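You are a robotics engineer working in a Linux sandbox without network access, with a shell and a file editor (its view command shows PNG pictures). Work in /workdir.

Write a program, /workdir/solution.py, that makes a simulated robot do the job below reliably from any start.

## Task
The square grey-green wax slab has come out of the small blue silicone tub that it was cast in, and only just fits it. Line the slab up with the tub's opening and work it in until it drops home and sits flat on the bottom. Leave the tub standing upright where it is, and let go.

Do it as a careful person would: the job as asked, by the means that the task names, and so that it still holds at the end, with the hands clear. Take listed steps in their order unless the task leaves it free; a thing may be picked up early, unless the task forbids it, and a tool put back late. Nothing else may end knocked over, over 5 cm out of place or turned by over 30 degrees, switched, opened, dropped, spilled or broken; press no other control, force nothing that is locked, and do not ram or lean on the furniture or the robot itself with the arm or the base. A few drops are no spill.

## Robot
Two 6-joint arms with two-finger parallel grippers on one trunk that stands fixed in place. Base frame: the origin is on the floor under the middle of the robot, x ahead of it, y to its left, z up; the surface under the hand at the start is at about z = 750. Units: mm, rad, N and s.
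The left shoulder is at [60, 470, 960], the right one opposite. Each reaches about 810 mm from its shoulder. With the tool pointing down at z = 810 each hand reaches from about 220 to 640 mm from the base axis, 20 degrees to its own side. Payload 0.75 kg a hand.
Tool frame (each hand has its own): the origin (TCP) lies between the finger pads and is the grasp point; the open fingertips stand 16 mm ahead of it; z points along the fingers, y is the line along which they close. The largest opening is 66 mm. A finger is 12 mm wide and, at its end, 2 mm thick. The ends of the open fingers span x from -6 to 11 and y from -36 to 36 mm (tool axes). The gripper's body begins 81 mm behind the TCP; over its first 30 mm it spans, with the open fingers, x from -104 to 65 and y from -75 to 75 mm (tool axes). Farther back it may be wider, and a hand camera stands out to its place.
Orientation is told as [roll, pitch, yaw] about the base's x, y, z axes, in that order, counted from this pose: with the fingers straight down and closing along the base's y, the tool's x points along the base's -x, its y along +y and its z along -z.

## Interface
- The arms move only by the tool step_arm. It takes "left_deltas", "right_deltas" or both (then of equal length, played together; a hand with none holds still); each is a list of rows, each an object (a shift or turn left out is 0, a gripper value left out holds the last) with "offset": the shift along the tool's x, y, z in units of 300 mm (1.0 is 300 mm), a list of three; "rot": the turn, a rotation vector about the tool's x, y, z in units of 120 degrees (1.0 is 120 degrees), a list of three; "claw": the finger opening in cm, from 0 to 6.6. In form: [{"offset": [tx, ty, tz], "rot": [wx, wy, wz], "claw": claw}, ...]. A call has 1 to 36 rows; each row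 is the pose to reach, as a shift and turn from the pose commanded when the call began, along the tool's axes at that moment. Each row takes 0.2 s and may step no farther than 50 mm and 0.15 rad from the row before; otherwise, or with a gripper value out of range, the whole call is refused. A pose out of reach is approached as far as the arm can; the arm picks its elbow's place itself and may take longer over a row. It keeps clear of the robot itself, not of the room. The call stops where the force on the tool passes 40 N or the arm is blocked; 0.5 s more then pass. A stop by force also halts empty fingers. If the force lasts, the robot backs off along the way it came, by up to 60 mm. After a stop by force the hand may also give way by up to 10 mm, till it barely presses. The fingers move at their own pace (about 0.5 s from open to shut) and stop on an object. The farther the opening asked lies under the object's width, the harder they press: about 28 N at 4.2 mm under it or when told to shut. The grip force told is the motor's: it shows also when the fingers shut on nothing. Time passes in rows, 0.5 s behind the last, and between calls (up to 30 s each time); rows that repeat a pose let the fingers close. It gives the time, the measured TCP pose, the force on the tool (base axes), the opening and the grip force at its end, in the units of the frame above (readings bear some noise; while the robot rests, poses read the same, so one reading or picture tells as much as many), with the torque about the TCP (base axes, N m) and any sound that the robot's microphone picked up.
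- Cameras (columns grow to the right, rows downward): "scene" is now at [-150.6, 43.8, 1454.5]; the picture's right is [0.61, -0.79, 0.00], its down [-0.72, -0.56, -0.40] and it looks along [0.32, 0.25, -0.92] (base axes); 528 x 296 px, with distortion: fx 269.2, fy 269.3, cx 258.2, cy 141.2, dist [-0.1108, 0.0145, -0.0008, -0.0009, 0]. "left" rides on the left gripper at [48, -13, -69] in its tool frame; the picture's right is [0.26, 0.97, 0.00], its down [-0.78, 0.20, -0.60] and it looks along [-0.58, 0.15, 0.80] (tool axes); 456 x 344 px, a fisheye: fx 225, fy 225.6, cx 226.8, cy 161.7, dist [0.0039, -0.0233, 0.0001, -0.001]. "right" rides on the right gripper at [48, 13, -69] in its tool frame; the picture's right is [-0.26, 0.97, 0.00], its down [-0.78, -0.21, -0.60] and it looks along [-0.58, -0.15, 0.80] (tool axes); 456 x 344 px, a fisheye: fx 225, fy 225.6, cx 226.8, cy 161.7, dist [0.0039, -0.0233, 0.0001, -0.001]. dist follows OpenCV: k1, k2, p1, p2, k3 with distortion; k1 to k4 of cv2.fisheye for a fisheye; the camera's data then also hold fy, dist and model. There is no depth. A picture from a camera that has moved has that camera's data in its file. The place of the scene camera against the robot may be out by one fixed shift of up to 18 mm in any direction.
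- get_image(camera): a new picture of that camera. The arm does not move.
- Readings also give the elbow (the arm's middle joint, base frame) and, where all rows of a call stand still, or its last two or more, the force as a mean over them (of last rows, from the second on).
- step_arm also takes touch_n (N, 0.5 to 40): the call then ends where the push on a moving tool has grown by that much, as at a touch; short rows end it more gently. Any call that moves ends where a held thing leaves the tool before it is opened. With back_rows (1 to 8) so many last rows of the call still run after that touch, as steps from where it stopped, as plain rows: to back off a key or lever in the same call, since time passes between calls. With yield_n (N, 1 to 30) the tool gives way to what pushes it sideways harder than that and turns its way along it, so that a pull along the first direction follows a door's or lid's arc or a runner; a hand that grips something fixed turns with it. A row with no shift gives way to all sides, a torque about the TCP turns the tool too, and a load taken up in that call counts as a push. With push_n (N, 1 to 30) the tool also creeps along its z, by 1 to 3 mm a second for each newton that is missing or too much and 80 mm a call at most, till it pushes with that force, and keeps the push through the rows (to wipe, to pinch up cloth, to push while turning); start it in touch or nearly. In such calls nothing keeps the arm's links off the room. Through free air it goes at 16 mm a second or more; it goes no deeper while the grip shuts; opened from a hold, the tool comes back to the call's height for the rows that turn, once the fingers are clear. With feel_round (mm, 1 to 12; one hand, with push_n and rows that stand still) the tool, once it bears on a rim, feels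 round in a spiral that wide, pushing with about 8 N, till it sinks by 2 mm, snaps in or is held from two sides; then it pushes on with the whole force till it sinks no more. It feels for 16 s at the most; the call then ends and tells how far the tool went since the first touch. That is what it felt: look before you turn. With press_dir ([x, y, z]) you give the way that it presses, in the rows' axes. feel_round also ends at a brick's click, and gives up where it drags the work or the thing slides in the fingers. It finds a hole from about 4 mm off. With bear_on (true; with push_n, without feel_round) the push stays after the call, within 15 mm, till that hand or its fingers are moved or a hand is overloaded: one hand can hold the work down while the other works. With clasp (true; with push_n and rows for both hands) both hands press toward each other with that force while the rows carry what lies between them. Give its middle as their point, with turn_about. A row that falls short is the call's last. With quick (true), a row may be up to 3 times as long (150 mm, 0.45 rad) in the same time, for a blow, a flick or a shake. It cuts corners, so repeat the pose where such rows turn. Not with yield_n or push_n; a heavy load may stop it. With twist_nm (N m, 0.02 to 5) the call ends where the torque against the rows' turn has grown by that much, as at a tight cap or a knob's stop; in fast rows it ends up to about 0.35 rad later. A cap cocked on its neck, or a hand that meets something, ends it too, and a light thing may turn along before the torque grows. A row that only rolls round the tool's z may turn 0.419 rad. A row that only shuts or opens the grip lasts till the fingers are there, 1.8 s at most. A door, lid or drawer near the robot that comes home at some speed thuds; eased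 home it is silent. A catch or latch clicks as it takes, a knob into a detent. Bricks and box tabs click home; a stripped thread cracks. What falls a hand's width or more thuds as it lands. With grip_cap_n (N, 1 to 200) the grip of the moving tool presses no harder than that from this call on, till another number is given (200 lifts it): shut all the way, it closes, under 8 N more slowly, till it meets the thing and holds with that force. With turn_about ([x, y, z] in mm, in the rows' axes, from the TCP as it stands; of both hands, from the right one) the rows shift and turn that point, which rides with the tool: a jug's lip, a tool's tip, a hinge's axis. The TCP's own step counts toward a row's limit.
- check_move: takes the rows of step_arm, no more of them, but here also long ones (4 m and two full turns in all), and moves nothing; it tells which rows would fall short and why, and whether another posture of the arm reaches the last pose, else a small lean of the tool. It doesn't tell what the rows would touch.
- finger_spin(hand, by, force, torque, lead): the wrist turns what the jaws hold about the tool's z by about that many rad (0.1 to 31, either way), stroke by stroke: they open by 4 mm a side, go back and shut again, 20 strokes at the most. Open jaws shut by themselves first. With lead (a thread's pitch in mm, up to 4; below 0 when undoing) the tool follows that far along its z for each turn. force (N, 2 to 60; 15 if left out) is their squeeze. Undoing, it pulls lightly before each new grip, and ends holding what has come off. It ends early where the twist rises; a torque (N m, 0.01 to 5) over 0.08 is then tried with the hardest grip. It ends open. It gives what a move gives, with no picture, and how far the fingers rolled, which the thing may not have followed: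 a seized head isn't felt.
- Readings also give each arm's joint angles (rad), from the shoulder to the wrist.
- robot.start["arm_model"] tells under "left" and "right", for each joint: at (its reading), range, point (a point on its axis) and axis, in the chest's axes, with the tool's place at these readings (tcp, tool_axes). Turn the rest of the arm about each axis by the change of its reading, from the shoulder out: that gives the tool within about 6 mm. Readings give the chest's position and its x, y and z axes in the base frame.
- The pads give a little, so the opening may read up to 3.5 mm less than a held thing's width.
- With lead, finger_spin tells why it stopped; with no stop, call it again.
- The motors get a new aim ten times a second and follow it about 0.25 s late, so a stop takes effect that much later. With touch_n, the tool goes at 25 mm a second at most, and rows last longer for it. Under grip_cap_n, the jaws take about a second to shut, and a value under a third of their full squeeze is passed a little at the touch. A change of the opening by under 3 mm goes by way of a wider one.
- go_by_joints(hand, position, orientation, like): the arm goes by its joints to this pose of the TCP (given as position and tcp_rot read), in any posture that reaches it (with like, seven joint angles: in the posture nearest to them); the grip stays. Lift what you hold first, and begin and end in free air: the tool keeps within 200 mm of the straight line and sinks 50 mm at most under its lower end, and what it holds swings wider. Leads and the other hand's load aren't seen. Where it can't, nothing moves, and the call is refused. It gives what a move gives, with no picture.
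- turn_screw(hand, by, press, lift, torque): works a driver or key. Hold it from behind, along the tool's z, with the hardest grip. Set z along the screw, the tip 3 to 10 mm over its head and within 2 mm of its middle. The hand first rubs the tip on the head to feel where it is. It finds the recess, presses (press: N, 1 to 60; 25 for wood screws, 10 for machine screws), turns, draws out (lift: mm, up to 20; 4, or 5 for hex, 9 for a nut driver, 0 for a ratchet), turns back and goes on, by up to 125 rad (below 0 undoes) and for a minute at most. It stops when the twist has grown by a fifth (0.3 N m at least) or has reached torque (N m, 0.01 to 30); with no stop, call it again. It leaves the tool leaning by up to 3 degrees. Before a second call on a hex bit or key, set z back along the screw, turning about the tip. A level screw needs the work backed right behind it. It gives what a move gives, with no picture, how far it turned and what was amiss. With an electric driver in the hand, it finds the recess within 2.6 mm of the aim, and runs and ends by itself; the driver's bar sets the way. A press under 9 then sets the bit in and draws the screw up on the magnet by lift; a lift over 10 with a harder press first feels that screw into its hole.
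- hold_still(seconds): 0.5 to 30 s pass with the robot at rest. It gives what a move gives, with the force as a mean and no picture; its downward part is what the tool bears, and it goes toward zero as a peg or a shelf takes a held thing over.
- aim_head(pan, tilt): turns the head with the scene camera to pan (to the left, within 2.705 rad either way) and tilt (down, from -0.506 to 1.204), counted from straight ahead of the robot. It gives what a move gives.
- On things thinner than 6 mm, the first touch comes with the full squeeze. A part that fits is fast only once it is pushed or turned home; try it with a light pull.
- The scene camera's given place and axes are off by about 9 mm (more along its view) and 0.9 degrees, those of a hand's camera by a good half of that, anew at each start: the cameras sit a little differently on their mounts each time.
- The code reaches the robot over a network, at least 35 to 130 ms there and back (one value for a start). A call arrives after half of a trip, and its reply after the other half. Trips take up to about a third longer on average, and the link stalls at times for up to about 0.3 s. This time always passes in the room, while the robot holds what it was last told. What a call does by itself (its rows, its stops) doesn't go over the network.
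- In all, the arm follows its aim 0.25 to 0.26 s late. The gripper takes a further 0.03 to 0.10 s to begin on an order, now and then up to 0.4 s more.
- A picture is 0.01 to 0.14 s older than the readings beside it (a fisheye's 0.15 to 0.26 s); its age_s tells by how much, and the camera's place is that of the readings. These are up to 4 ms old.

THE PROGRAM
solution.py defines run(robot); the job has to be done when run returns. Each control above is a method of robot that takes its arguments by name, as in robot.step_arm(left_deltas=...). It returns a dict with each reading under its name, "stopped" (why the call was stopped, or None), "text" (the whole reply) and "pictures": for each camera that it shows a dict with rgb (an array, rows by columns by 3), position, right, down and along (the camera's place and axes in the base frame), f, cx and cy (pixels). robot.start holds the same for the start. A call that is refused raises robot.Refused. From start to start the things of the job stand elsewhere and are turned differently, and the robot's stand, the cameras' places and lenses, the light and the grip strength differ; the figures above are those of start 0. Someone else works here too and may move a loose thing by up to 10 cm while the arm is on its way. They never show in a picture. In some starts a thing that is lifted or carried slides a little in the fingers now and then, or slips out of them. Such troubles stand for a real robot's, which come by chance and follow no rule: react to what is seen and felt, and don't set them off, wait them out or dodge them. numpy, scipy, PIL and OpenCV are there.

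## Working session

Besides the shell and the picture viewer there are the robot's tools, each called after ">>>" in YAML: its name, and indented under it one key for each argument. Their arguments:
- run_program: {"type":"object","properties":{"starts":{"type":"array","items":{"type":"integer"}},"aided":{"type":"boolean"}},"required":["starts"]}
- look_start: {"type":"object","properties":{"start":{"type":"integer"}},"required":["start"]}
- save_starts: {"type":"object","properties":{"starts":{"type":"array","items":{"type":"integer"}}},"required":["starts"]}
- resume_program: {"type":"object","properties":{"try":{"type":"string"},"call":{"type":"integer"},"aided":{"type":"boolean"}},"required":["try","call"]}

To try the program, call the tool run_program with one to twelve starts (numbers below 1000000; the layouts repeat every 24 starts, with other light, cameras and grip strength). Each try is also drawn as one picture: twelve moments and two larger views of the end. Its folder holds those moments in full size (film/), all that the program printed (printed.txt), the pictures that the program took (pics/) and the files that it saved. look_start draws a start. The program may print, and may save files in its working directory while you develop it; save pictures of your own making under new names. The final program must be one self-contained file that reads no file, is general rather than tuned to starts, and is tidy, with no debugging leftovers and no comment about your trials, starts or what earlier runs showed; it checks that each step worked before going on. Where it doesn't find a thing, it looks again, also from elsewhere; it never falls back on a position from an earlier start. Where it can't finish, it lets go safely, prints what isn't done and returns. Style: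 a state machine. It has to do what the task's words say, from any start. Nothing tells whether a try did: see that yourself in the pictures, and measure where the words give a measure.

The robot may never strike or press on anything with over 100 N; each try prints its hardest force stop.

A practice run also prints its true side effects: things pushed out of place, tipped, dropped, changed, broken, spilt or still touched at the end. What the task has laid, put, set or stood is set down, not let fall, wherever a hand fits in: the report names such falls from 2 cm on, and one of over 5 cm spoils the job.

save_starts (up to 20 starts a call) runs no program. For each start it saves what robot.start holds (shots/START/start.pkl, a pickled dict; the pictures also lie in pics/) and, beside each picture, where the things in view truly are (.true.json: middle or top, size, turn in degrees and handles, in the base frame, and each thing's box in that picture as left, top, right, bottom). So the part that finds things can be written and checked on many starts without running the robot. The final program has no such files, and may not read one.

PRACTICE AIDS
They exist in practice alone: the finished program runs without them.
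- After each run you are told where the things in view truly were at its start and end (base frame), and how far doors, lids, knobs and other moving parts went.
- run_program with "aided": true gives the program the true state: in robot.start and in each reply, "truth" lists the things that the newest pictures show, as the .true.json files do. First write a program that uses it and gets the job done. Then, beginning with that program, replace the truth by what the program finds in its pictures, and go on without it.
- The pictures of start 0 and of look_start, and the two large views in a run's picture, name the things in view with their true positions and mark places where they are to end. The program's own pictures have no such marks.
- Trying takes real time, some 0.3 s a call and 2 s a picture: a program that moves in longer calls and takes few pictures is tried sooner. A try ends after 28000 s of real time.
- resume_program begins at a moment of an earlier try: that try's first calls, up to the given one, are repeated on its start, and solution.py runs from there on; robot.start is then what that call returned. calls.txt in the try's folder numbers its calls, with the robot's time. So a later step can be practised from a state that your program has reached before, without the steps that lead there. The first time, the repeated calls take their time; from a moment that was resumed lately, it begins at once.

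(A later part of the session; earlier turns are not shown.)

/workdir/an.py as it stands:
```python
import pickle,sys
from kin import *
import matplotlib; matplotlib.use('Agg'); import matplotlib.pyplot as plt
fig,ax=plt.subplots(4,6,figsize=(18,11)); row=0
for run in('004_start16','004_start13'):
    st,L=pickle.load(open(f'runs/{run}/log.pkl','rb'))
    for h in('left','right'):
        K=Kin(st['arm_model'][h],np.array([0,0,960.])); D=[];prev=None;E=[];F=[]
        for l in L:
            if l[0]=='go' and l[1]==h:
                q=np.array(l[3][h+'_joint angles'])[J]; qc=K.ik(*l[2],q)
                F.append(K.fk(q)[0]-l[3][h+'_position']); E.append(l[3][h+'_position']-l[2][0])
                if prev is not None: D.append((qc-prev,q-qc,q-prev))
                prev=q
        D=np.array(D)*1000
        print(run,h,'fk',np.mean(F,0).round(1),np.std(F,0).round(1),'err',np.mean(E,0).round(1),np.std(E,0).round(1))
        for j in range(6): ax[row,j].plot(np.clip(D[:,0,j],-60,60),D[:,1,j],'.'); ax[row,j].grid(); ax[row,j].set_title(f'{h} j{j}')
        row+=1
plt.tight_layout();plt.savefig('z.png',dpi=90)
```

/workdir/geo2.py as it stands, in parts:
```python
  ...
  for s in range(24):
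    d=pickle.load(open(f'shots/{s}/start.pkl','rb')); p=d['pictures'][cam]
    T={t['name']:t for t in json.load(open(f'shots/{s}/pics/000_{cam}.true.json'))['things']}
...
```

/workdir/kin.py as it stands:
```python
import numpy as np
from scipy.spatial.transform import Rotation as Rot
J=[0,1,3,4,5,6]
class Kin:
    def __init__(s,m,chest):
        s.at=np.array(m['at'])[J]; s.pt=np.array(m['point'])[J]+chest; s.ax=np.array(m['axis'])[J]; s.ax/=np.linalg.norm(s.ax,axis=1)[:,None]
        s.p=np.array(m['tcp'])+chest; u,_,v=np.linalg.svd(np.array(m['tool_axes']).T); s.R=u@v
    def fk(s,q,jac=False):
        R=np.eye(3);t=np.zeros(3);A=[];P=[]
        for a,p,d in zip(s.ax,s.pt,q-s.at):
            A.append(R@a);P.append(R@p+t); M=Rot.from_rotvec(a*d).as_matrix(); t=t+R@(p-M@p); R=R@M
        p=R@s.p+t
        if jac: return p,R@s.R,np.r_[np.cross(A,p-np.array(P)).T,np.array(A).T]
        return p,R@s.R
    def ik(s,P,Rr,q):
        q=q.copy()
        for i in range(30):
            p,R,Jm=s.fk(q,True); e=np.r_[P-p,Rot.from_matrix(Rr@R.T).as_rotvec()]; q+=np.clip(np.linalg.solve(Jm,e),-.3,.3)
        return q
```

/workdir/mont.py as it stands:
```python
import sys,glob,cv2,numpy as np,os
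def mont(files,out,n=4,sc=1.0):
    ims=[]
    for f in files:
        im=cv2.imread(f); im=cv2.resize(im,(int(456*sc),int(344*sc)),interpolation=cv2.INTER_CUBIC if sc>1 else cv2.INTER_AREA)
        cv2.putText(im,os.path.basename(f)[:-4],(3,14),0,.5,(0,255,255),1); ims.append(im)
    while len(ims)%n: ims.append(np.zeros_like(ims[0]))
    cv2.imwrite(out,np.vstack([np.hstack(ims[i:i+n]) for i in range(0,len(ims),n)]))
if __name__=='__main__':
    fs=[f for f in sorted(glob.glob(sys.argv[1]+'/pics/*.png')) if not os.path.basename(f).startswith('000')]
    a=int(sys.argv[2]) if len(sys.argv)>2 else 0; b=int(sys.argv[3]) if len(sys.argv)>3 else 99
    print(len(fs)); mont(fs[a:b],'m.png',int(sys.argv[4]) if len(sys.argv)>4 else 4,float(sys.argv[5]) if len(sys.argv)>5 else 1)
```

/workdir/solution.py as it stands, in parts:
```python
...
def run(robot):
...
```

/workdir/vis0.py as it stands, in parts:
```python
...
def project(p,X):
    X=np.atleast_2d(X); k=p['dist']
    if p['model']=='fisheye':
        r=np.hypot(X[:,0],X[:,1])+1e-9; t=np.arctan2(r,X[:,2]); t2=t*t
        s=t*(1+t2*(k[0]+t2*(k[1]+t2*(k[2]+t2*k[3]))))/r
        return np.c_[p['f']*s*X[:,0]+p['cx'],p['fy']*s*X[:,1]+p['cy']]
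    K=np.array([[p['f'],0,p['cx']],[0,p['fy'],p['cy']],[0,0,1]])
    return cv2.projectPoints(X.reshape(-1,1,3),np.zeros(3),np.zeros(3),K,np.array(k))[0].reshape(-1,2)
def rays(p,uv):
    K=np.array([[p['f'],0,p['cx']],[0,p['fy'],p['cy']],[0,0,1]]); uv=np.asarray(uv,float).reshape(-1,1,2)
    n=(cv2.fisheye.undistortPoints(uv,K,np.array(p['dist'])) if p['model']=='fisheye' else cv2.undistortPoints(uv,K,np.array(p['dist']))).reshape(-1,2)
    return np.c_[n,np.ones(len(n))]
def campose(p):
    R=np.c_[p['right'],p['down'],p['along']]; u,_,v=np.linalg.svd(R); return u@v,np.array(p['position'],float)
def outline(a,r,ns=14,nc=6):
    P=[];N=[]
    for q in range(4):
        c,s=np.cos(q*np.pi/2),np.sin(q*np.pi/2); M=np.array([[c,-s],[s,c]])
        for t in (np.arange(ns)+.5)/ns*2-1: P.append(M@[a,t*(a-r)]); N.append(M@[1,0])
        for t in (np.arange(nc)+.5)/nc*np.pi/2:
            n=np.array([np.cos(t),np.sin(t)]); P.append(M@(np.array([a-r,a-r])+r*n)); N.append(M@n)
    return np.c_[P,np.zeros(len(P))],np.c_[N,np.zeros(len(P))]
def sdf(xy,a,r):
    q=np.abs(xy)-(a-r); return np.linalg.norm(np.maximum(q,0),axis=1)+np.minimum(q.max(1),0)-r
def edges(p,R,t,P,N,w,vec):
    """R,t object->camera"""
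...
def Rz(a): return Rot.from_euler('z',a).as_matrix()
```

```bash
cd /workdir; cat > plot.py <<'E'
import cv2,numpy as np
def panel(x,y,xl,yl,title,w=290,h=230):
    im=np.full((h,w,3),255,np.uint8); X=lambda v:int((v-xl[0])/(xl[1]-xl[0])*(w-1)); Y=lambda v:int((yl[1]-v)/(yl[1]-yl[0])*(h-1))
    for g in range(int(yl[0])//10*10,int(yl[1])+1,10): cv2.line(im,(0,Y(g)),(w,Y(g)),(220,220,220))
    cv2.line(im,(X(0),0),(X(0),h),(150,150,150));cv2.line(im,(0,Y(0)),(w,Y(0)),(150,150,150)); cv2.rectangle(im,(0,0),(w-1,h-1),(0,0,0))
    for a,b in zip(x,y): cv2.circle(im,(X(a),Y(b)),2,(200,0,0),-1)
    cv2.putText(im,title,(4,14),0,.45,(0,0,200)); return im
E
sed -i 's/^import matplotlib.*/from plot import */; s/^fig,ax=.*/rows=[];row=0/; s/        for j in range(6): ax.*/        rows.append(np.hstack([panel(np.clip(D[:,0,j],-60,60),D[:,1,j],(-62,62),(-35,35),f"{h} j{j}") for j in range(6)]))/; s/^plt.tight.*/cv2.imwrite("z.png",np.vstack(rows))/' an.py; python3 an.py
```

```text
004_start16 left fk [ 0.  0. -0.] [0.3 0.3 0.4] err [-0.6  1.6 -6.9] [1.7 1.5 8.3]
004_start16 right fk [-0.1  0.1 -0. ] [0.3 0.2 0.3] err [ 0.1 -1.  -7.6] [1.2 1.4 7.4]
004_start13 left fk [ 0.  -0.1 -0. ] [0.3 0.3 0.4] err [-0.2  1.3 -6.9] [1.5 1.5 8.3]
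004_start13 right fk [ 0.1 -0.   0.1] [0.3 0.3 0.3] err [-0.1 -1.2 -7.9] [1.  1.5 7.1]
```

View /workdir/z.png

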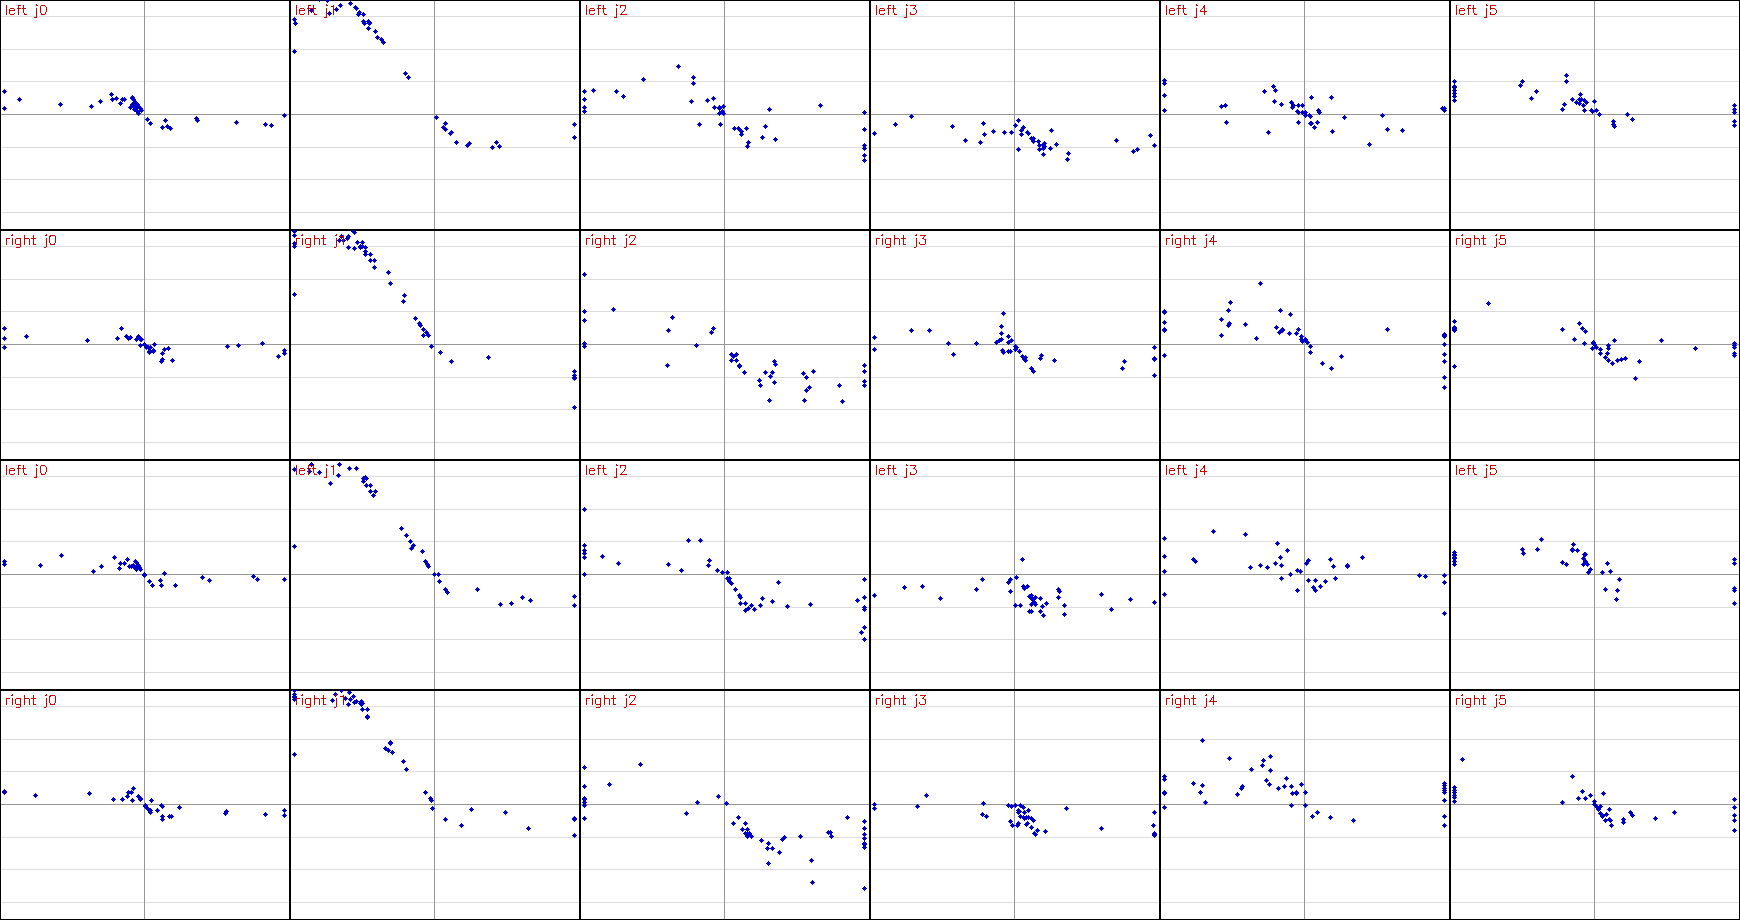

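```bash
cd /workdir; python3 mont.py runs/004_start13 0 70 8 0.5; cat > an2.py <<'E'
import pickle,sys
from kin import *
st,L=pickle.load(open(f'runs/004_start13/log.pkl','rb'))
h='left';K=Kin(st['arm_model'][h],np.array([0,0,960.]));prev=None
np.set_printoptions(linewidth=200,suppress=True)
for l in L:
    if l[0]=='go' and l[1]==h:
        q=np.array(l[3][h+'_joint angles'])[J]; qc=K.ik(*l[2],q)
        if prev is not None: print(l[3]['clock'],((q-prev)*1000).round().astype(int),((q-qc)*1000).round().astype(int),(l[3][h+'_position']-l[2][0]).round(1),l[3][h+'_ft_force'],l[3][h+'_finger_gap'])
        prev=q
E
python3 an2.py
```

```text
60
6.3 [  10    2  190  -51 -157  -24] [ -3   7 -11  -4   6   6] [ 2.3 -0.3 -0.1] [6.6, -10.3, 3.1] 66.1
7.6 [ -5   0   0  12 -11 -12] [ 3  4 -2 -9 -1 11] [ 0.2 -0.6 -0.9] [3.8, -7.4, 1.8] 66.1
8.8 [ 0 -2  9  2 -7  0] [ 2  8 -7 -4  3  9] [ 0.3 -0.8 -2.5] [7.4, -13.2, 1.9] 66.1
10.7 [ 46  14 -94  31  30 476] [ -1  -4   0 -11   5   3] [1.8 1.7 2.8] [-12.1, 22.4, -1.1] 66.1
12.0 [ -4   0   2  -3 -16   5] [ 2  2 -9 -1  3 -5] [-0.2 -2.   1.4] [6.0, -10.4, 3.3] 66.1
13.2 [ 0  0 -4 -7  7  9] [ 2 -5  3 -9 -2 -2] [0.6 0.6 2.2] [-8.4, 16.8, 0.1] 66.1
14.7 [   0  -30  143   42  -98 -133] [ 4 32 -7 -8  1  5] [ -1.4   1.7 -14.7] [11.2, -21.9, -3.5] 66.1
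16.0 [  0  -2 -17  -2  21   9] [ 3 24  1 -9  2  3] [ -1.1   3.4 -13.7] [-3.4, 7.3, -6.4] 66.1
17.2 [ 0  0  0  0 -1  0] [ 0 30 -6 -4  1 -5] [  0.3   2.1 -14.1] [12.0, -19.2, -2.8] 66.1
18.9 [   5  140 -332   -7  272 -295] [-2 -7  6 -5  0  6] [1.3 1.6 2. ] [-13.9, 27.3, -1.7] 66.1
20.2 [  9  33 -68   2  49   0] [  0  -8   9 -10   0   7] [1.2 1.8 2. ] [-15.0, 28.9, -2.7] 66.1
21.4 [ 0  0 -2  0  0  0] [-3 -5  4 -4 -4  3] [2.3 1.2 1. ] [-5.5, 12.7, -0.7] 66.1
23.4 [ -80  -73  229   14 -245  265] [  3  38 -16  -5  11  -5] [ -1.2   1.8 -15.9] [15.5, -26.0, -2.9] 66.1
24.6 [-16 -19  28  12 -21 -17] [ 2 34 -9 -7  2  8] [ -1.3   1.2 -16.2] [15.5, -24.4, -3.0] 66.1
25.9 [ 0  0 -2  0  6 -2] [ 3 29  1 -7  4  8] [ -2.6   3.9 -16.6] [-3.6, 6.5, -7.9] 66.1
27.8 [  47    0  -21  -39   -9 -328] [-1  3  3 -7  3  5] [ 1.   2.8 -2.3] [-1.6, 3.3, -0.1] 66.1
29.1 [ 4  0  2  0 -2  0] [ -3   9 -11  -7   1   2] [ 4.  -0.1 -1.2] [7.6, -11.3, 1.7] 66.1
30.3 [ 0  0  0  0  4 -2] [ 0 10 -9 -9  3  7] [ 1.8  0.2 -2.7] [1.0, -2.2, -0.3] 66.1
32.0 [-21  19 -47 -15  21 248] [ 1 -9  5 -1  3 -9] [-0.8  0.9  3.1] [-14.3, 22.7, -0.7] 66.1
33.3 [  0  24 -42   0  15   4] [ 3 -9  3 -9  2  1] [-0.1  0.7  3.2] [-15.2, 24.5, -1.1] 66.1
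34.5 [-2  2  0  0  0  0] [ 3  0 -7 -9  7  4] [ 0.1 -0.6  2.4] [-9.4, 16.7, -1.1] 66.1
36.4 [ 0  0 -2  0  0  0] [ 3  0 -9 -9  7  4] [ 0.4 -0.7  2.6] [-9.0, 13.8, 0.1] 66.1
38.2 [0 0 0 0 0 0] [ 3  0 -9 -9  7  4] [ 0.9 -0.5  2.6] [-7.0, 9.5, 0.3] 66.1
40.0 [ 0  0 -2  0  0  0] [  3   0 -11  -9   7   4] [ 1.  -0.4  2.8] [-6.8, 9.2, 0.9] 66.1
41.9 [ 72 -38 131  -9 -26 -65] [ -1  39 -20  -9  13   6] [  1.6   2.6 -15.5] [12.8, -24.1, -4.2] 66.1
43.1 [-7 -4  0  2 16 -2] [ 3 33 -3 -7  5  1] [ -1.5   3.4 -16.4] [5.0, -11.8, -5.0] 66.1
44.3 [-2 -2  0  0 -5  2] [ 2 28 -5 -4  5  6] [ -1.6   2.5 -14.4] [6.9, -14.3, -3.1] 66.1
46.0 [ -42  -22   49   -5   12 -394] [ 3 31 -8 -3 -1  6] [ -1.4   0.5 -14.5] [12.4, -22.7, -4.2] 66.1
47.3 [ -2   0  -5 -21   3   8] [ 2 14 10 -5 -4  1] [ -2.7   3.7 -10.2] [-6.4, 8.5, -4.8] 66.1
48.5 [0 0 0 0 0 2] [-2 12 10 -1 -4 -8] [-1.1  3.9 -8.7] [-4.0, 8.1, -3.1] 66.1
50.8 [ -9 -18  17  31 -43 599] [  2  31 -10  -6   5  -4] [ -1.2   1.2 -14.3] [11.5, -20.4, -3.4] 66.1
52.1 [  0 -28  41   0 -13   2] [  4  36 -18 -13  12   6] [ -0.8   1.3 -14.3] [13.2, -23.7, -2.8] 66.1
53.3 [ -3  -1  12  14 -14  -9] [ 2 32 -8 -5  2  3] [ -1.4   1.1 -14.7] [12.1, -22.2, -4.3] 66.1
55.5 [  26   75 -170  -84   96 -449] [-2 -9  7 -6 -2  4] [1.7 1.5 3.1] [-13.4, 23.3, -0.6] 66.1
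56.8 [ -3  31 -71   5  51 -10] [ 4 -7  5 -9 -1  4] [-0.6  0.2  2.8] [-15.6, 25.4, -1.7] 66.1
58.0 [-2  0  0  0 -2 -2] [  2  -2 -10  -8   9   1] [ 0.5 -1.   4.6] [3.2, -4.9, 3.8] 66.1
59.7 [ 24 -19  85 110 -43 241] [ -1  36 -10  -8   4   5] [  0.7   2.3 -16.4] [14.0, -26.1, -3.5] 66.1
61.0 [ -8  -7   6   9  -6 -23] [  5  34  -9 -12   0   8] [ -1.    1.1 -15.7] [13.5, -25.5, -2.6] 66.1
62.2 [  0 -11  21   0  -8   0] [  4  30  -2 -11  -5   5] [ -0.4   1.8 -16.3] [13.6, -25.5, -2.6] 66.1
64.1 [ 0 -1  1  4  0  0] [ 4 29 -1 -7 -5  5] [ -1.2   1.8 -15.5] [8.9, -18.8, -3.7] 55.0
66.0 [ 0 -2  0 -4  0  0] [  4  27  -1 -11  -5   5] [ -0.8   2.1 -15. ] [4.8, -8.4, -5.1] 45.2
67.9 [ 0  0  0  4  3 -2] [ 4 27 -1 -7 -2  3] [ -1.3   2.3 -14.3] [5.4, -10.6, -4.7] 29.9
69.8 [ 0 -2  2  1  0  0] [ 4 25  1 -6 -2  3] [ -1.6   2.  -14. ] [8.2, -14.6, -2.9] 0.0
71.9 [ 0  0  0 -5  0  0] [  4  25   1 -11  -2   3] [ -1.1   2.6 -13.5] [3.3, -4.9, -3.8] 66.0
73.2 [-30 -17 -89 -43 115 -92] [  6  28  20  -4 -12   7] [ -4.3   2.7 -20.6] [-2.5, 2.8, -8.7] 66.0
76.4 [-459 -835 1082    8 -282 -461] [ 4  8 -2  5 -6  3] [ 0.4 -2.6 -2.3] [11.8, -9.0, -0.2] 66.0
```

View /workdir/m.png

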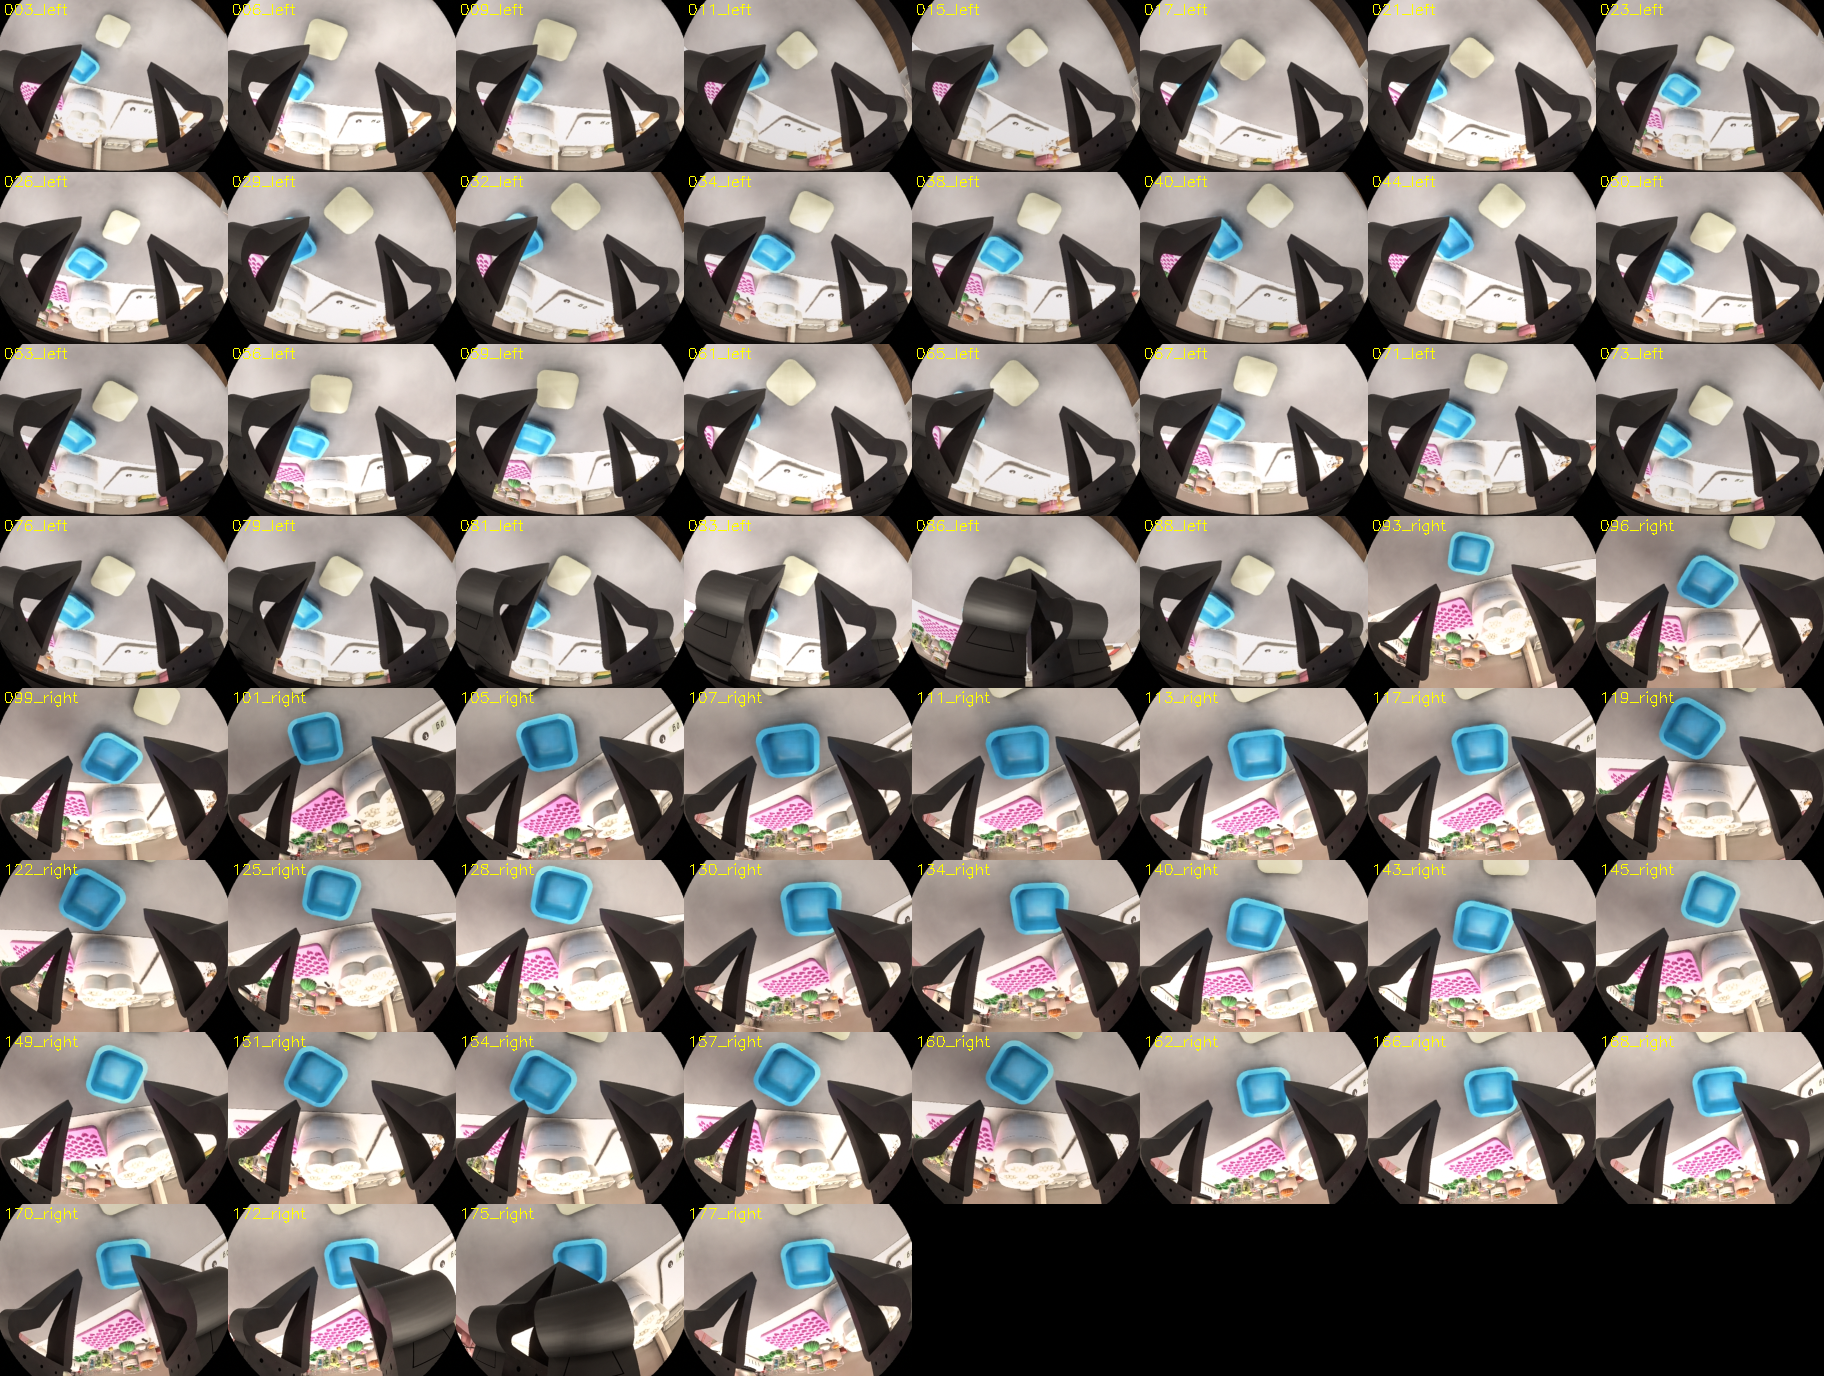

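```bash
cd /workdir; cat > geo3.py <<'E'
import pickle,json
from vis0 import *
np.set_printoptions(linewidth=200,suppress=True)
vb=lambda D,pr:(D[...,2]-D[...,0])*(pr[...,2]>70)
vi=lambda D,pr:-(D[...,1]+D[...,0])*.5
vs=lambda D,pr:np.abs(D[...,1])*.2+(D[...,1]-D[...,2])
def back(R,t,r):
    n=R[:,2]; return ((r*((t@n)/(r@n))[:,None]-t)@R)[:,:2]
def fit(p,R,t,shapes,ws=(5,3,2,2)):
    for w in ws:
        rr=[]
        for a,r,v in shapes:
            e,_,ok,dk,_=edges(p,R,t,*outline(a,r),w,v); ok&=dk>80; rr.append(rays(p,e[ok]))
        f=lambda x:np.concatenate([sdf(back(R@Rot.from_rotvec(x[:3]).as_matrix(),t+x[3:],q),a,r) for q,(a,r,v) in zip(rr,shapes)]+[x[:2]*3])
        s=least_squares(f,np.zeros(6),loss='soft_l1' if w>4 else 'cauchy',f_scale=.3); R=R@Rot.from_rotvec(s.x[:3]).as_matrix();t=t+s.x[3:]
    return R,t,rr,np.median(abs(s.fun))
def init(p,kind):
    im=cv2.GaussianBlur(p['rgb'],(0,0),1.2).astype(float)+1; g=np.median(im[20:100,120:330].reshape(-1,3),0)
    l=np.log(im/np.median(im[10:150,60:400].reshape(-1,3),0))
    m=((l[...,2]-l[...,0]>.17) if kind else (l[...,1]-l[...,2]>.06)&(abs(l[...,1]-l[...,0]-.03)<.08))&(im.max(2)>90)
    m[220:]=0
    m=cv2.morphologyEx(m.astype(np.uint8),cv2.MORPH_OPEN,np.ones((5,5)))
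    cs,_=cv2.findContours(m,0,1)
    if not cs: return
    c=max(cs,key=cv2.contourArea)[:,0]; z=[769,778][kind]
    if c[:,1].min()<2 or len(c)<100: return
    Rc,tc=campose(p); d=rays(p,c)@Rc.T; X=tc+d*((z-tc[2])/d[:,2])[:,None]
    (x,y),(w,h),a=cv2.minAreaRect(X[:,:2].astype(np.float32))
    if abs(w/h-1)>.15: return
    return Rc.T@Rz(np.radians(a)),Rc.T@(np.array([x,y,z])-tc)*[56,75][kind]/((w+h)/2)
SH=[[(28,11.5,vs)],[(37.5,18.8,vb),(30.55,12.6,vi)]]
if __name__=='__main__':
  for run,dist in(('004_start16',np.hypot(99,64)),('004_start13',np.hypot(90,51))):
    st,L=pickle.load(open(f'runs/{run}/log.pkl','rb'))
    for h,k0 in(('left',0),('right',1)):
        D=[]
        for l in L:
            if l[0]!='pic' or l[1]!=h or l[4]: continue
            p=l[2]['pictures'][h]; Rc,tc=campose(p); o=[]
            for k in(0,1):
                i=init(p,k); r=None
                if i is not None:
                    r=fit(p,*i,SH[k])
                    if r[3]>.12 or len(r[2][0])<65: r=None
                o.append(r)
            if o[k0]: D.append((Rc,tc,o[k0][0],o[k0][1],o[k0][3]))
            if o[0] and o[1]:
                n=o[1][0][:,2]; v=o[0][1]-o[1][1]; print('  both',(v@n).round(2),np.linalg.norm(v-n*(v@n)).round(2),dist.round(1),(o[0][1]@n).round(1),np.degrees(np.arccos(n@o[0][0][:,2])).round(2))
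        P=np.array([tc+Rc@t for Rc,tc,R,t,_ in D]); N=np.array([(Rc@R)[:,2] for Rc,tc,R,t,_ in D]); Y=np.array([np.degrees(np.arctan2((Rc@R)[1,0],(Rc@R)[0,0]))%90 for Rc,tc,R,t,_ in D])
        print(run,h,len(D),'pos',P.mean(0).round(1),P.std(0).round(2),'n',np.degrees(N.mean(0)[:2]).round(2),np.degrees(N.std(0)[:2]).round(2),'yaw',Y.mean().round(1),Y.std().round(2),'res',np.mean([d[4] for d in D]).round(3))
        def f(x): return np.concatenate([tc+Rc@x[:3]+Rot.from_rotvec(x[3:6]).as_matrix()@Rc@t*x[6]-x[7:] for Rc,tc,R,t,_ in D]+[x[:3]/10])
        r=least_squares(f,np.r_[np.zeros(6),1,P.mean(0)]); print('   scale',r.x.round(3),r.fun.std().round(2))
        if run[-1]=='3': print(np.c_[P-P.mean(0),np.degrees(N[:,:2]),Y].round(1)[:14])
E
python3 geo3.py
```

```text
004_start16 left 25 pos [393.6  82.  765.8] [1.95 2.26 1.03] n [-3.74 -0.31] [0.35 0.26] yaw 14.3 0.23 res 0.045
   scale [ -5.733  -3.537  -5.816  -0.023   0.064   0.119   0.994 377.437  78.157 764.986] 0.37
004_start16 right 23 pos [279.7   5.6 781.3] [2.98 2.75 0.69] n [1.36 1.  ] [0.33 0.36] yaw 36.1 0.09 res 0.066
   scale [  5.42    3.804   3.128  -0.002  -0.033   0.109   0.99  291.892  15.271 784.353] 0.5
004_start13 left 21 pos [332.6   3.2 757.3] [0.42 0.99 0.35] n [0.77 0.57] [0.68 0.54] yaw 79.4 0.06 res 0.044
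   scale [ -2.129   6.151  -2.131   0.004  -0.012   0.008   0.999 338.384   3.641 763.444] 0.25
[[-1.3 -0.1 -0.1  0.1 -0.2 79.3]
 [ 0.   1.2 -0.   1.2  1.  79.4]
 [ 0.   1.2  0.2  0.9  1.  79.4]
 [-0.1 -1.5  0.   1.6  1.  79.2]
 [-0.1 -1.4  0.2  1.9  1.  79.4]
 [ 0.1 -0.9 -0.6  0.6  0.9 79.4]
 [ 0.1 -0.9 -0.6  0.7  1.  79.4]
 [-0.2 -0.8  0.2  0.2  0.8 79.4]
 [-0.3 -0.9  0.4  0.5  1.  79.5]
 [ 0.6  0.5 -0.7 -0.2 -0.5 79.4]
 [ 0.3 -0.2 -0.1 -0.5 -0.2 79.3]
 [ 0.5 -0.3 -0.1 -0.5 -0.  79.4]
 [ 0.3  0.4 -0.3  1.1  0.4 79.4]
 [ 0.   0.3  0.4  1.6  0.6 79.4]]
004_start13 right 23 pos [424.3 -66.8 781.3] [1.79 1.6  0.94] n [1.38 3.06] [0.24 0.15] yaw 61.8 0.19 res 0.08
   scale [  7.333   4.227  -1.154   0.028  -0.036  -0.012   0.991 433.046 -57.269 787.075] 0.5
[[-1.4 -3.4 -0.2  1.5  3.1 61.6]
 [-2.2  1.   0.7  1.9  3.1 61.8]
 [-2.3  2.1  0.4  1.8  3.1 61.9]
 [-0.5  2.   0.7  1.1  3.  61.7]
 [-0.4  1.8  0.4  1.1  3.1 61.6]
 [-1.1  1.9 -1.4  1.1  3.1 61.9]
 [-1.5  1.8 -1.   1.1  3.1 61.9]
 [ 2.9 -1.6  0.8  1.3  3.3 61.5]
 [ 3.1 -1.4  0.9  1.2  3.2 61.4]
 [ 0.  -1.3  1.1  1.6  3.2 61.5]
 [ 0.1 -0.9  0.9  1.5  3.  61.6]
 [-1.   1.7 -0.3  1.3  3.  61.7]
 [-0.8  1.4 -0.3  1.1  3.  61.6]
 [ 0.6  0.3 -0.8  1.2  3.2 61.8]]
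```

```bash
cd /workdir; python3 -c "
import cv2,numpy as np
d='runs/004_start16/pics/'
import glob
L=sorted(glob.glob(d+'*left.png'));R=sorted(glob.glob(d+'*right.png'))
def c(f,x,y,w,h,s):
    im=cv2.imread(f)[y:y+h,x:x+w]; im=(255*(im/255.)**.55).astype(np.uint8)
    return cv2.resize(im,None,fx=s,fy=s,interpolation=cv2.INTER_CUBIC)
a=np.hstack([c(L[i],90,70,290,130,3) for i in(-1,-5)]+[])
b=np.hstack([c(R[i],90,70,290,130,3) for i in(-1,-5)]+[])
e=np.hstack([c(L[-3],90,70,290,130,3),c(R[-2],90,70,290,130,3)])
cv2.imwrite('z.png',np.vstack([a,b,e]))"
```

```text
(no output)
```

View /workdir/z.png

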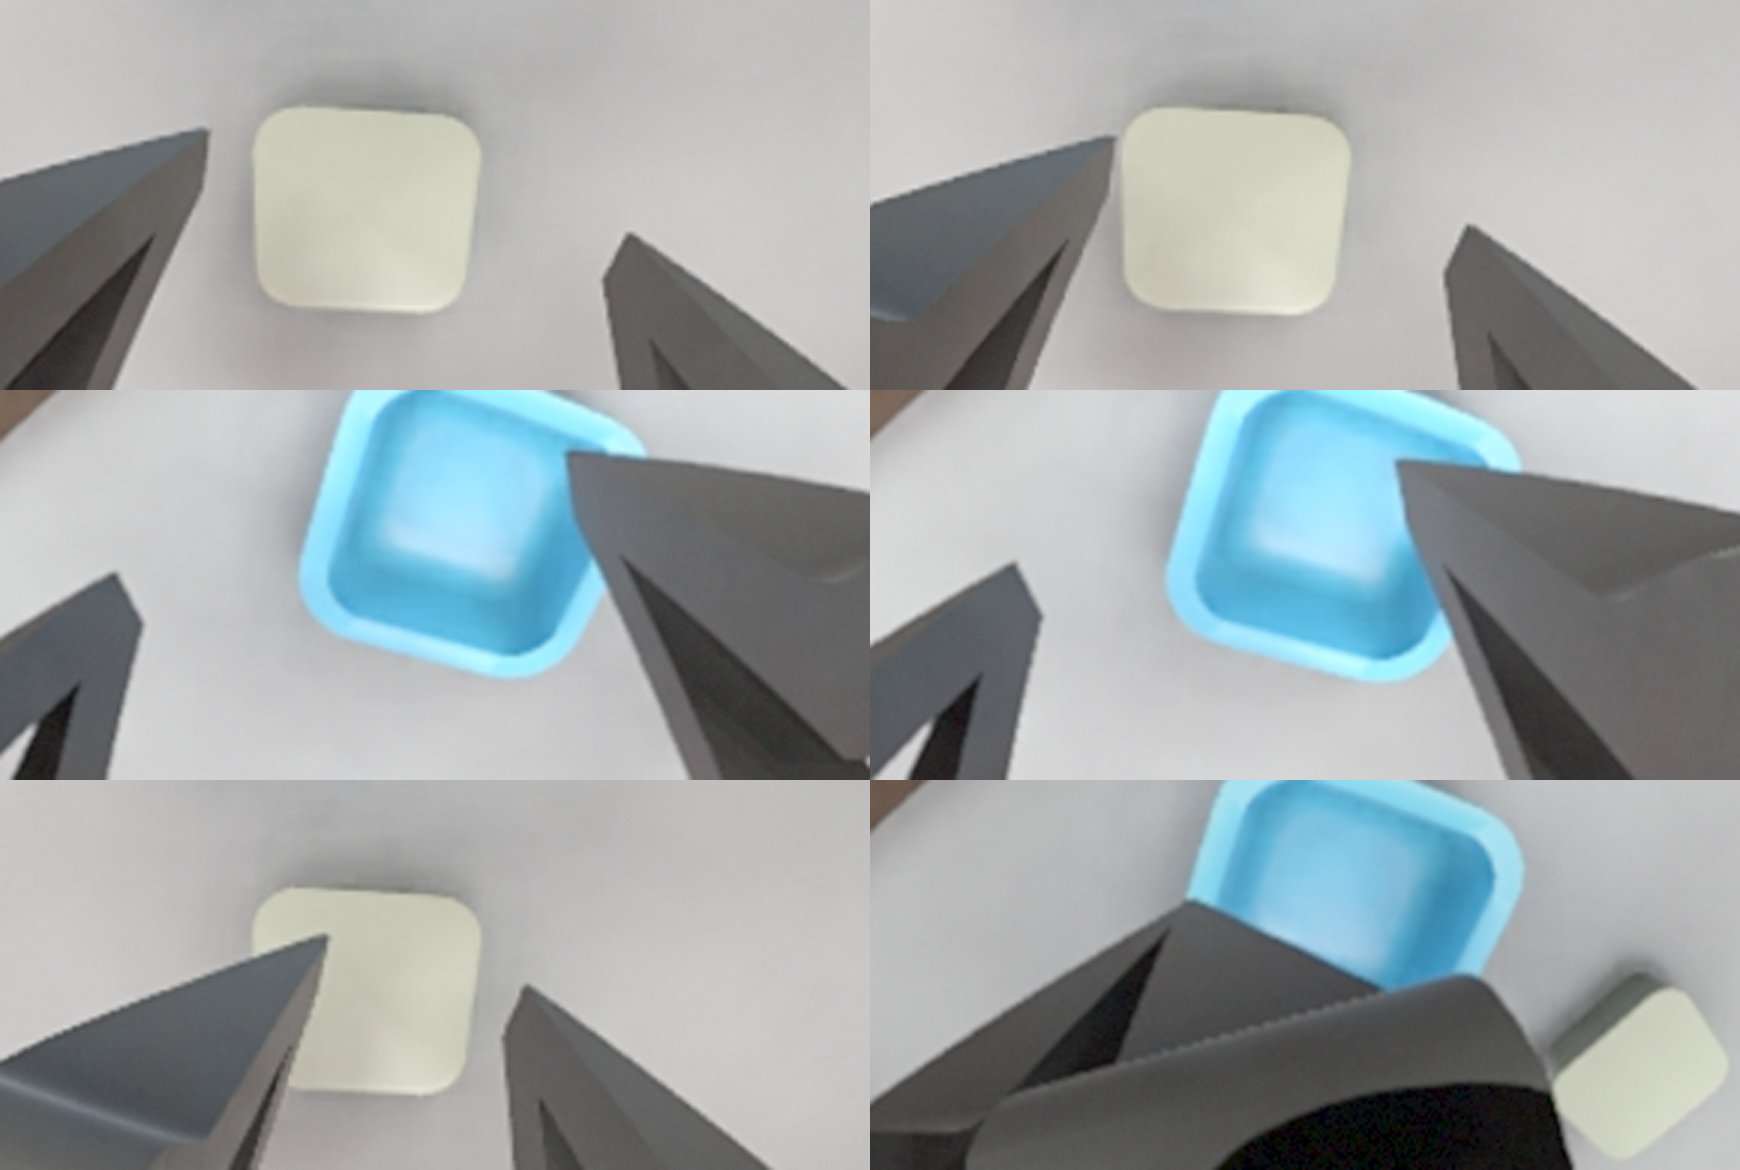

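```bash
cd /workdir; cat > fing.py <<'E'
import pickle
from vis0 import *
np.set_printoptions(linewidth=200,suppress=True,precision=3)
DOWN=np.diag([-1.,1,-1])
def rpy(r): return Rot.from_euler('xyz',r).as_matrix()@DOWN
def mount(p,l,h):
    Rc,tc=campose(p); Rt=rpy(l[h+'_tcp_rot']); return Rt.T@Rc,Rt.T@(tc-l[h+'_position'])
def model(m,g):
    w,k1,dl,k2,k3,ky=m; P=[];T=[]
    for s in(1,-1):
        for a,d,ts in(([w,g/2,16],[-1,0,0],np.linspace(2.5,2*w-2.5,6)),([-w,g/2,16],[-k1,ky,-1],np.linspace(3,25,10)),([w,g/2+dl,16],[k2,k3,-1],np.linspace(2,18,10))):
            for t in ts: P.append((np.array(a)+t*np.array(d))*[1,s,1]); T.append(np.array(d)*[1,s,1])
    return np.array(P,float),np.array(T,float)
def fedges(p,R,t,P,T,w):
    uv=project(p,(P-t)@R); tg=project(p,(P+.2*T-t)@R)-uv; tg/=np.linalg.norm(tg,axis=1)[:,None]; n=np.c_[tg[:,1],-tg[:,0]]
    ins=project(p,(np.c_[np.zeros(len(P)),P[:,1]+2*np.sign(P[:,1]),np.minimum(P[:,2]-5,8)]-t)@R); n*=np.sign(((uv-ins)*n).sum(1))[:,None]
    s=np.arange(-w-3,w+3.01,.25); im=p['rgb'][...,1].astype(np.float32)
    q=uv[:,None]+s[None,:,None]*n[:,None]; pr=map_coordinates(im,[q[...,1],q[...,0]],order=1,mode='nearest')
    sc=gaussian_filter1d(pr,3,axis=1,order=1)*4; s2=sc.copy(); s2[:,:12]=-9;s2[:,-12:]=-9
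    i=s2.argmax(1);k=np.arange(len(i)); a,b,c=sc[k,i-1],sc[k,i],sc[k,i+1]; off=s[i]+.25*np.clip(.5*(a-c)/(a-2*b+c-1e-9),-1,1)
    return uv+off[:,None]*n,n,b>6
if __name__=='__main__':
  C=[]
  for run in('004_start16','004_start13'):
    st,L=pickle.load(open(f'runs/{run}/log.pkl','rb'))
    for h in('left','right'):
        v=[(l[2]['pictures'][h],l[3][h+'_finger_gap'],l[3]) for l in L if l[0]=='pic' and l[1]==h and l[4] and l[3][h+'_finger_gap']>20]
        R,t=mount(v[0][0],v[0][2],h); C.append([v,R,t,t.copy(),R.copy()]); print(h,t,[x[1] for x in v])
  m=np.array([5.5,.3,.5,.4,.5,0])
  for it,w in enumerate((18,14,10,6,4,3,2,2)):
    E=[[fedges(p,R,t,*model(m,g),w) for p,g,_ in v] for v,R,t,_,_ in C]
    def f(x):
        o=[]
        for i,(v,R,t,t0,R0) in enumerate(C):
            y=x[6+6*i:12+6*i]; R_=Rot.from_rotvec(y[3:]).as_matrix()@R
            for (p,g,_),(e,n,ok) in zip(v,E[i]): o.append((((project(p,(model(x[:6],g)[0]-t-y[:3])@R_)-e)*n).sum(1))[ok])
            o.append(Rot.from_matrix(R_@R0.T).as_rotvec()*(30 if it>3 else 300))
        return np.concatenate(o+[(x[:6]-m)*[.5,5,.5,5,5,5]])
    s=least_squares(f,np.r_[m,np.zeros(24)],loss='cauchy',f_scale=max(.4,w/5)); m=s.x[:6]
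    for i,c in enumerate(C): y=s.x[6+6*i:12+6*i]; c[2]=c[2]+y[:3]; c[1]=Rot.from_rotvec(y[3:]).as_matrix()@c[1]
    print(w,m,np.median(abs(s.fun)))
  for v,R,t,t0,R0 in C: print(t-t0,Rot.from_matrix(R@R0.T).as_rotvec(True))
  ims=[]
  for (v,R,t,_,_) in C:
    p,g,_=v[1]; im=cv2.resize(p['rgb'],None,fx=3,fy=3,interpolation=cv2.INTER_CUBIC)
    for q in project(p,(model(m,g)[0]-t)@R): cv2.circle(im,tuple(((q+.5)*3).astype(int)),1,(255,0,0),-1)
    ims.append(im[200:700,250:1150,::-1])
  cv2.imwrite('z.png',np.vstack([np.hstack(ims[:2]),np.hstack(ims[2:])]))
E
python3 fing.py
```

```text
left [ 48.399 -13.097 -68.912] [54.9, 44.9, 29.9, 66.1]
right [ 48.164  12.054 -71.467] [55.1, 45.3, 30.1, 65.7]
left [ 47.789 -12.132 -68.917] [55.0, 45.2, 29.9, 66.0]
right [ 48.118  12.398 -70.486] [55.1, 45.0, 30.3, 65.9]
18 [ 5.625  0.431 -3.3    0.253  0.115  0.125] 0.6096993626375147
14 [4.985 0.384 0.484 0.27  0.18  0.117] 0.24912727083514952
10 [5.072 0.347 0.766 0.233 0.312 0.096] 0.14872637870027774
6 [5.012 0.347 1.373 0.204 0.412 0.095] 0.11765618212500809
4 [4.931 0.35  1.851 0.203 0.421 0.095] 0.10332959630184746
3 [4.927 0.348 1.877 0.203 0.421 0.094] 0.10175523034689421
2 [4.925 0.347 1.882 0.203 0.42  0.094] 0.09961545284265967
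2 [4.923 0.347 1.886 0.204 0.419 0.094] 0.09881319914566118
[ 1.37  -2.223 -3.106] [ 0.06   0.423 -0.625]
[-11.596   8.68    4.147] [-0.004  0.134 -0.018]
[-5.776 -1.883 -8.664] [-0.199 -0.618 -0.013]
[-8.32   5.824  3.477] [ 0.066 -0.058 -0.064]
```

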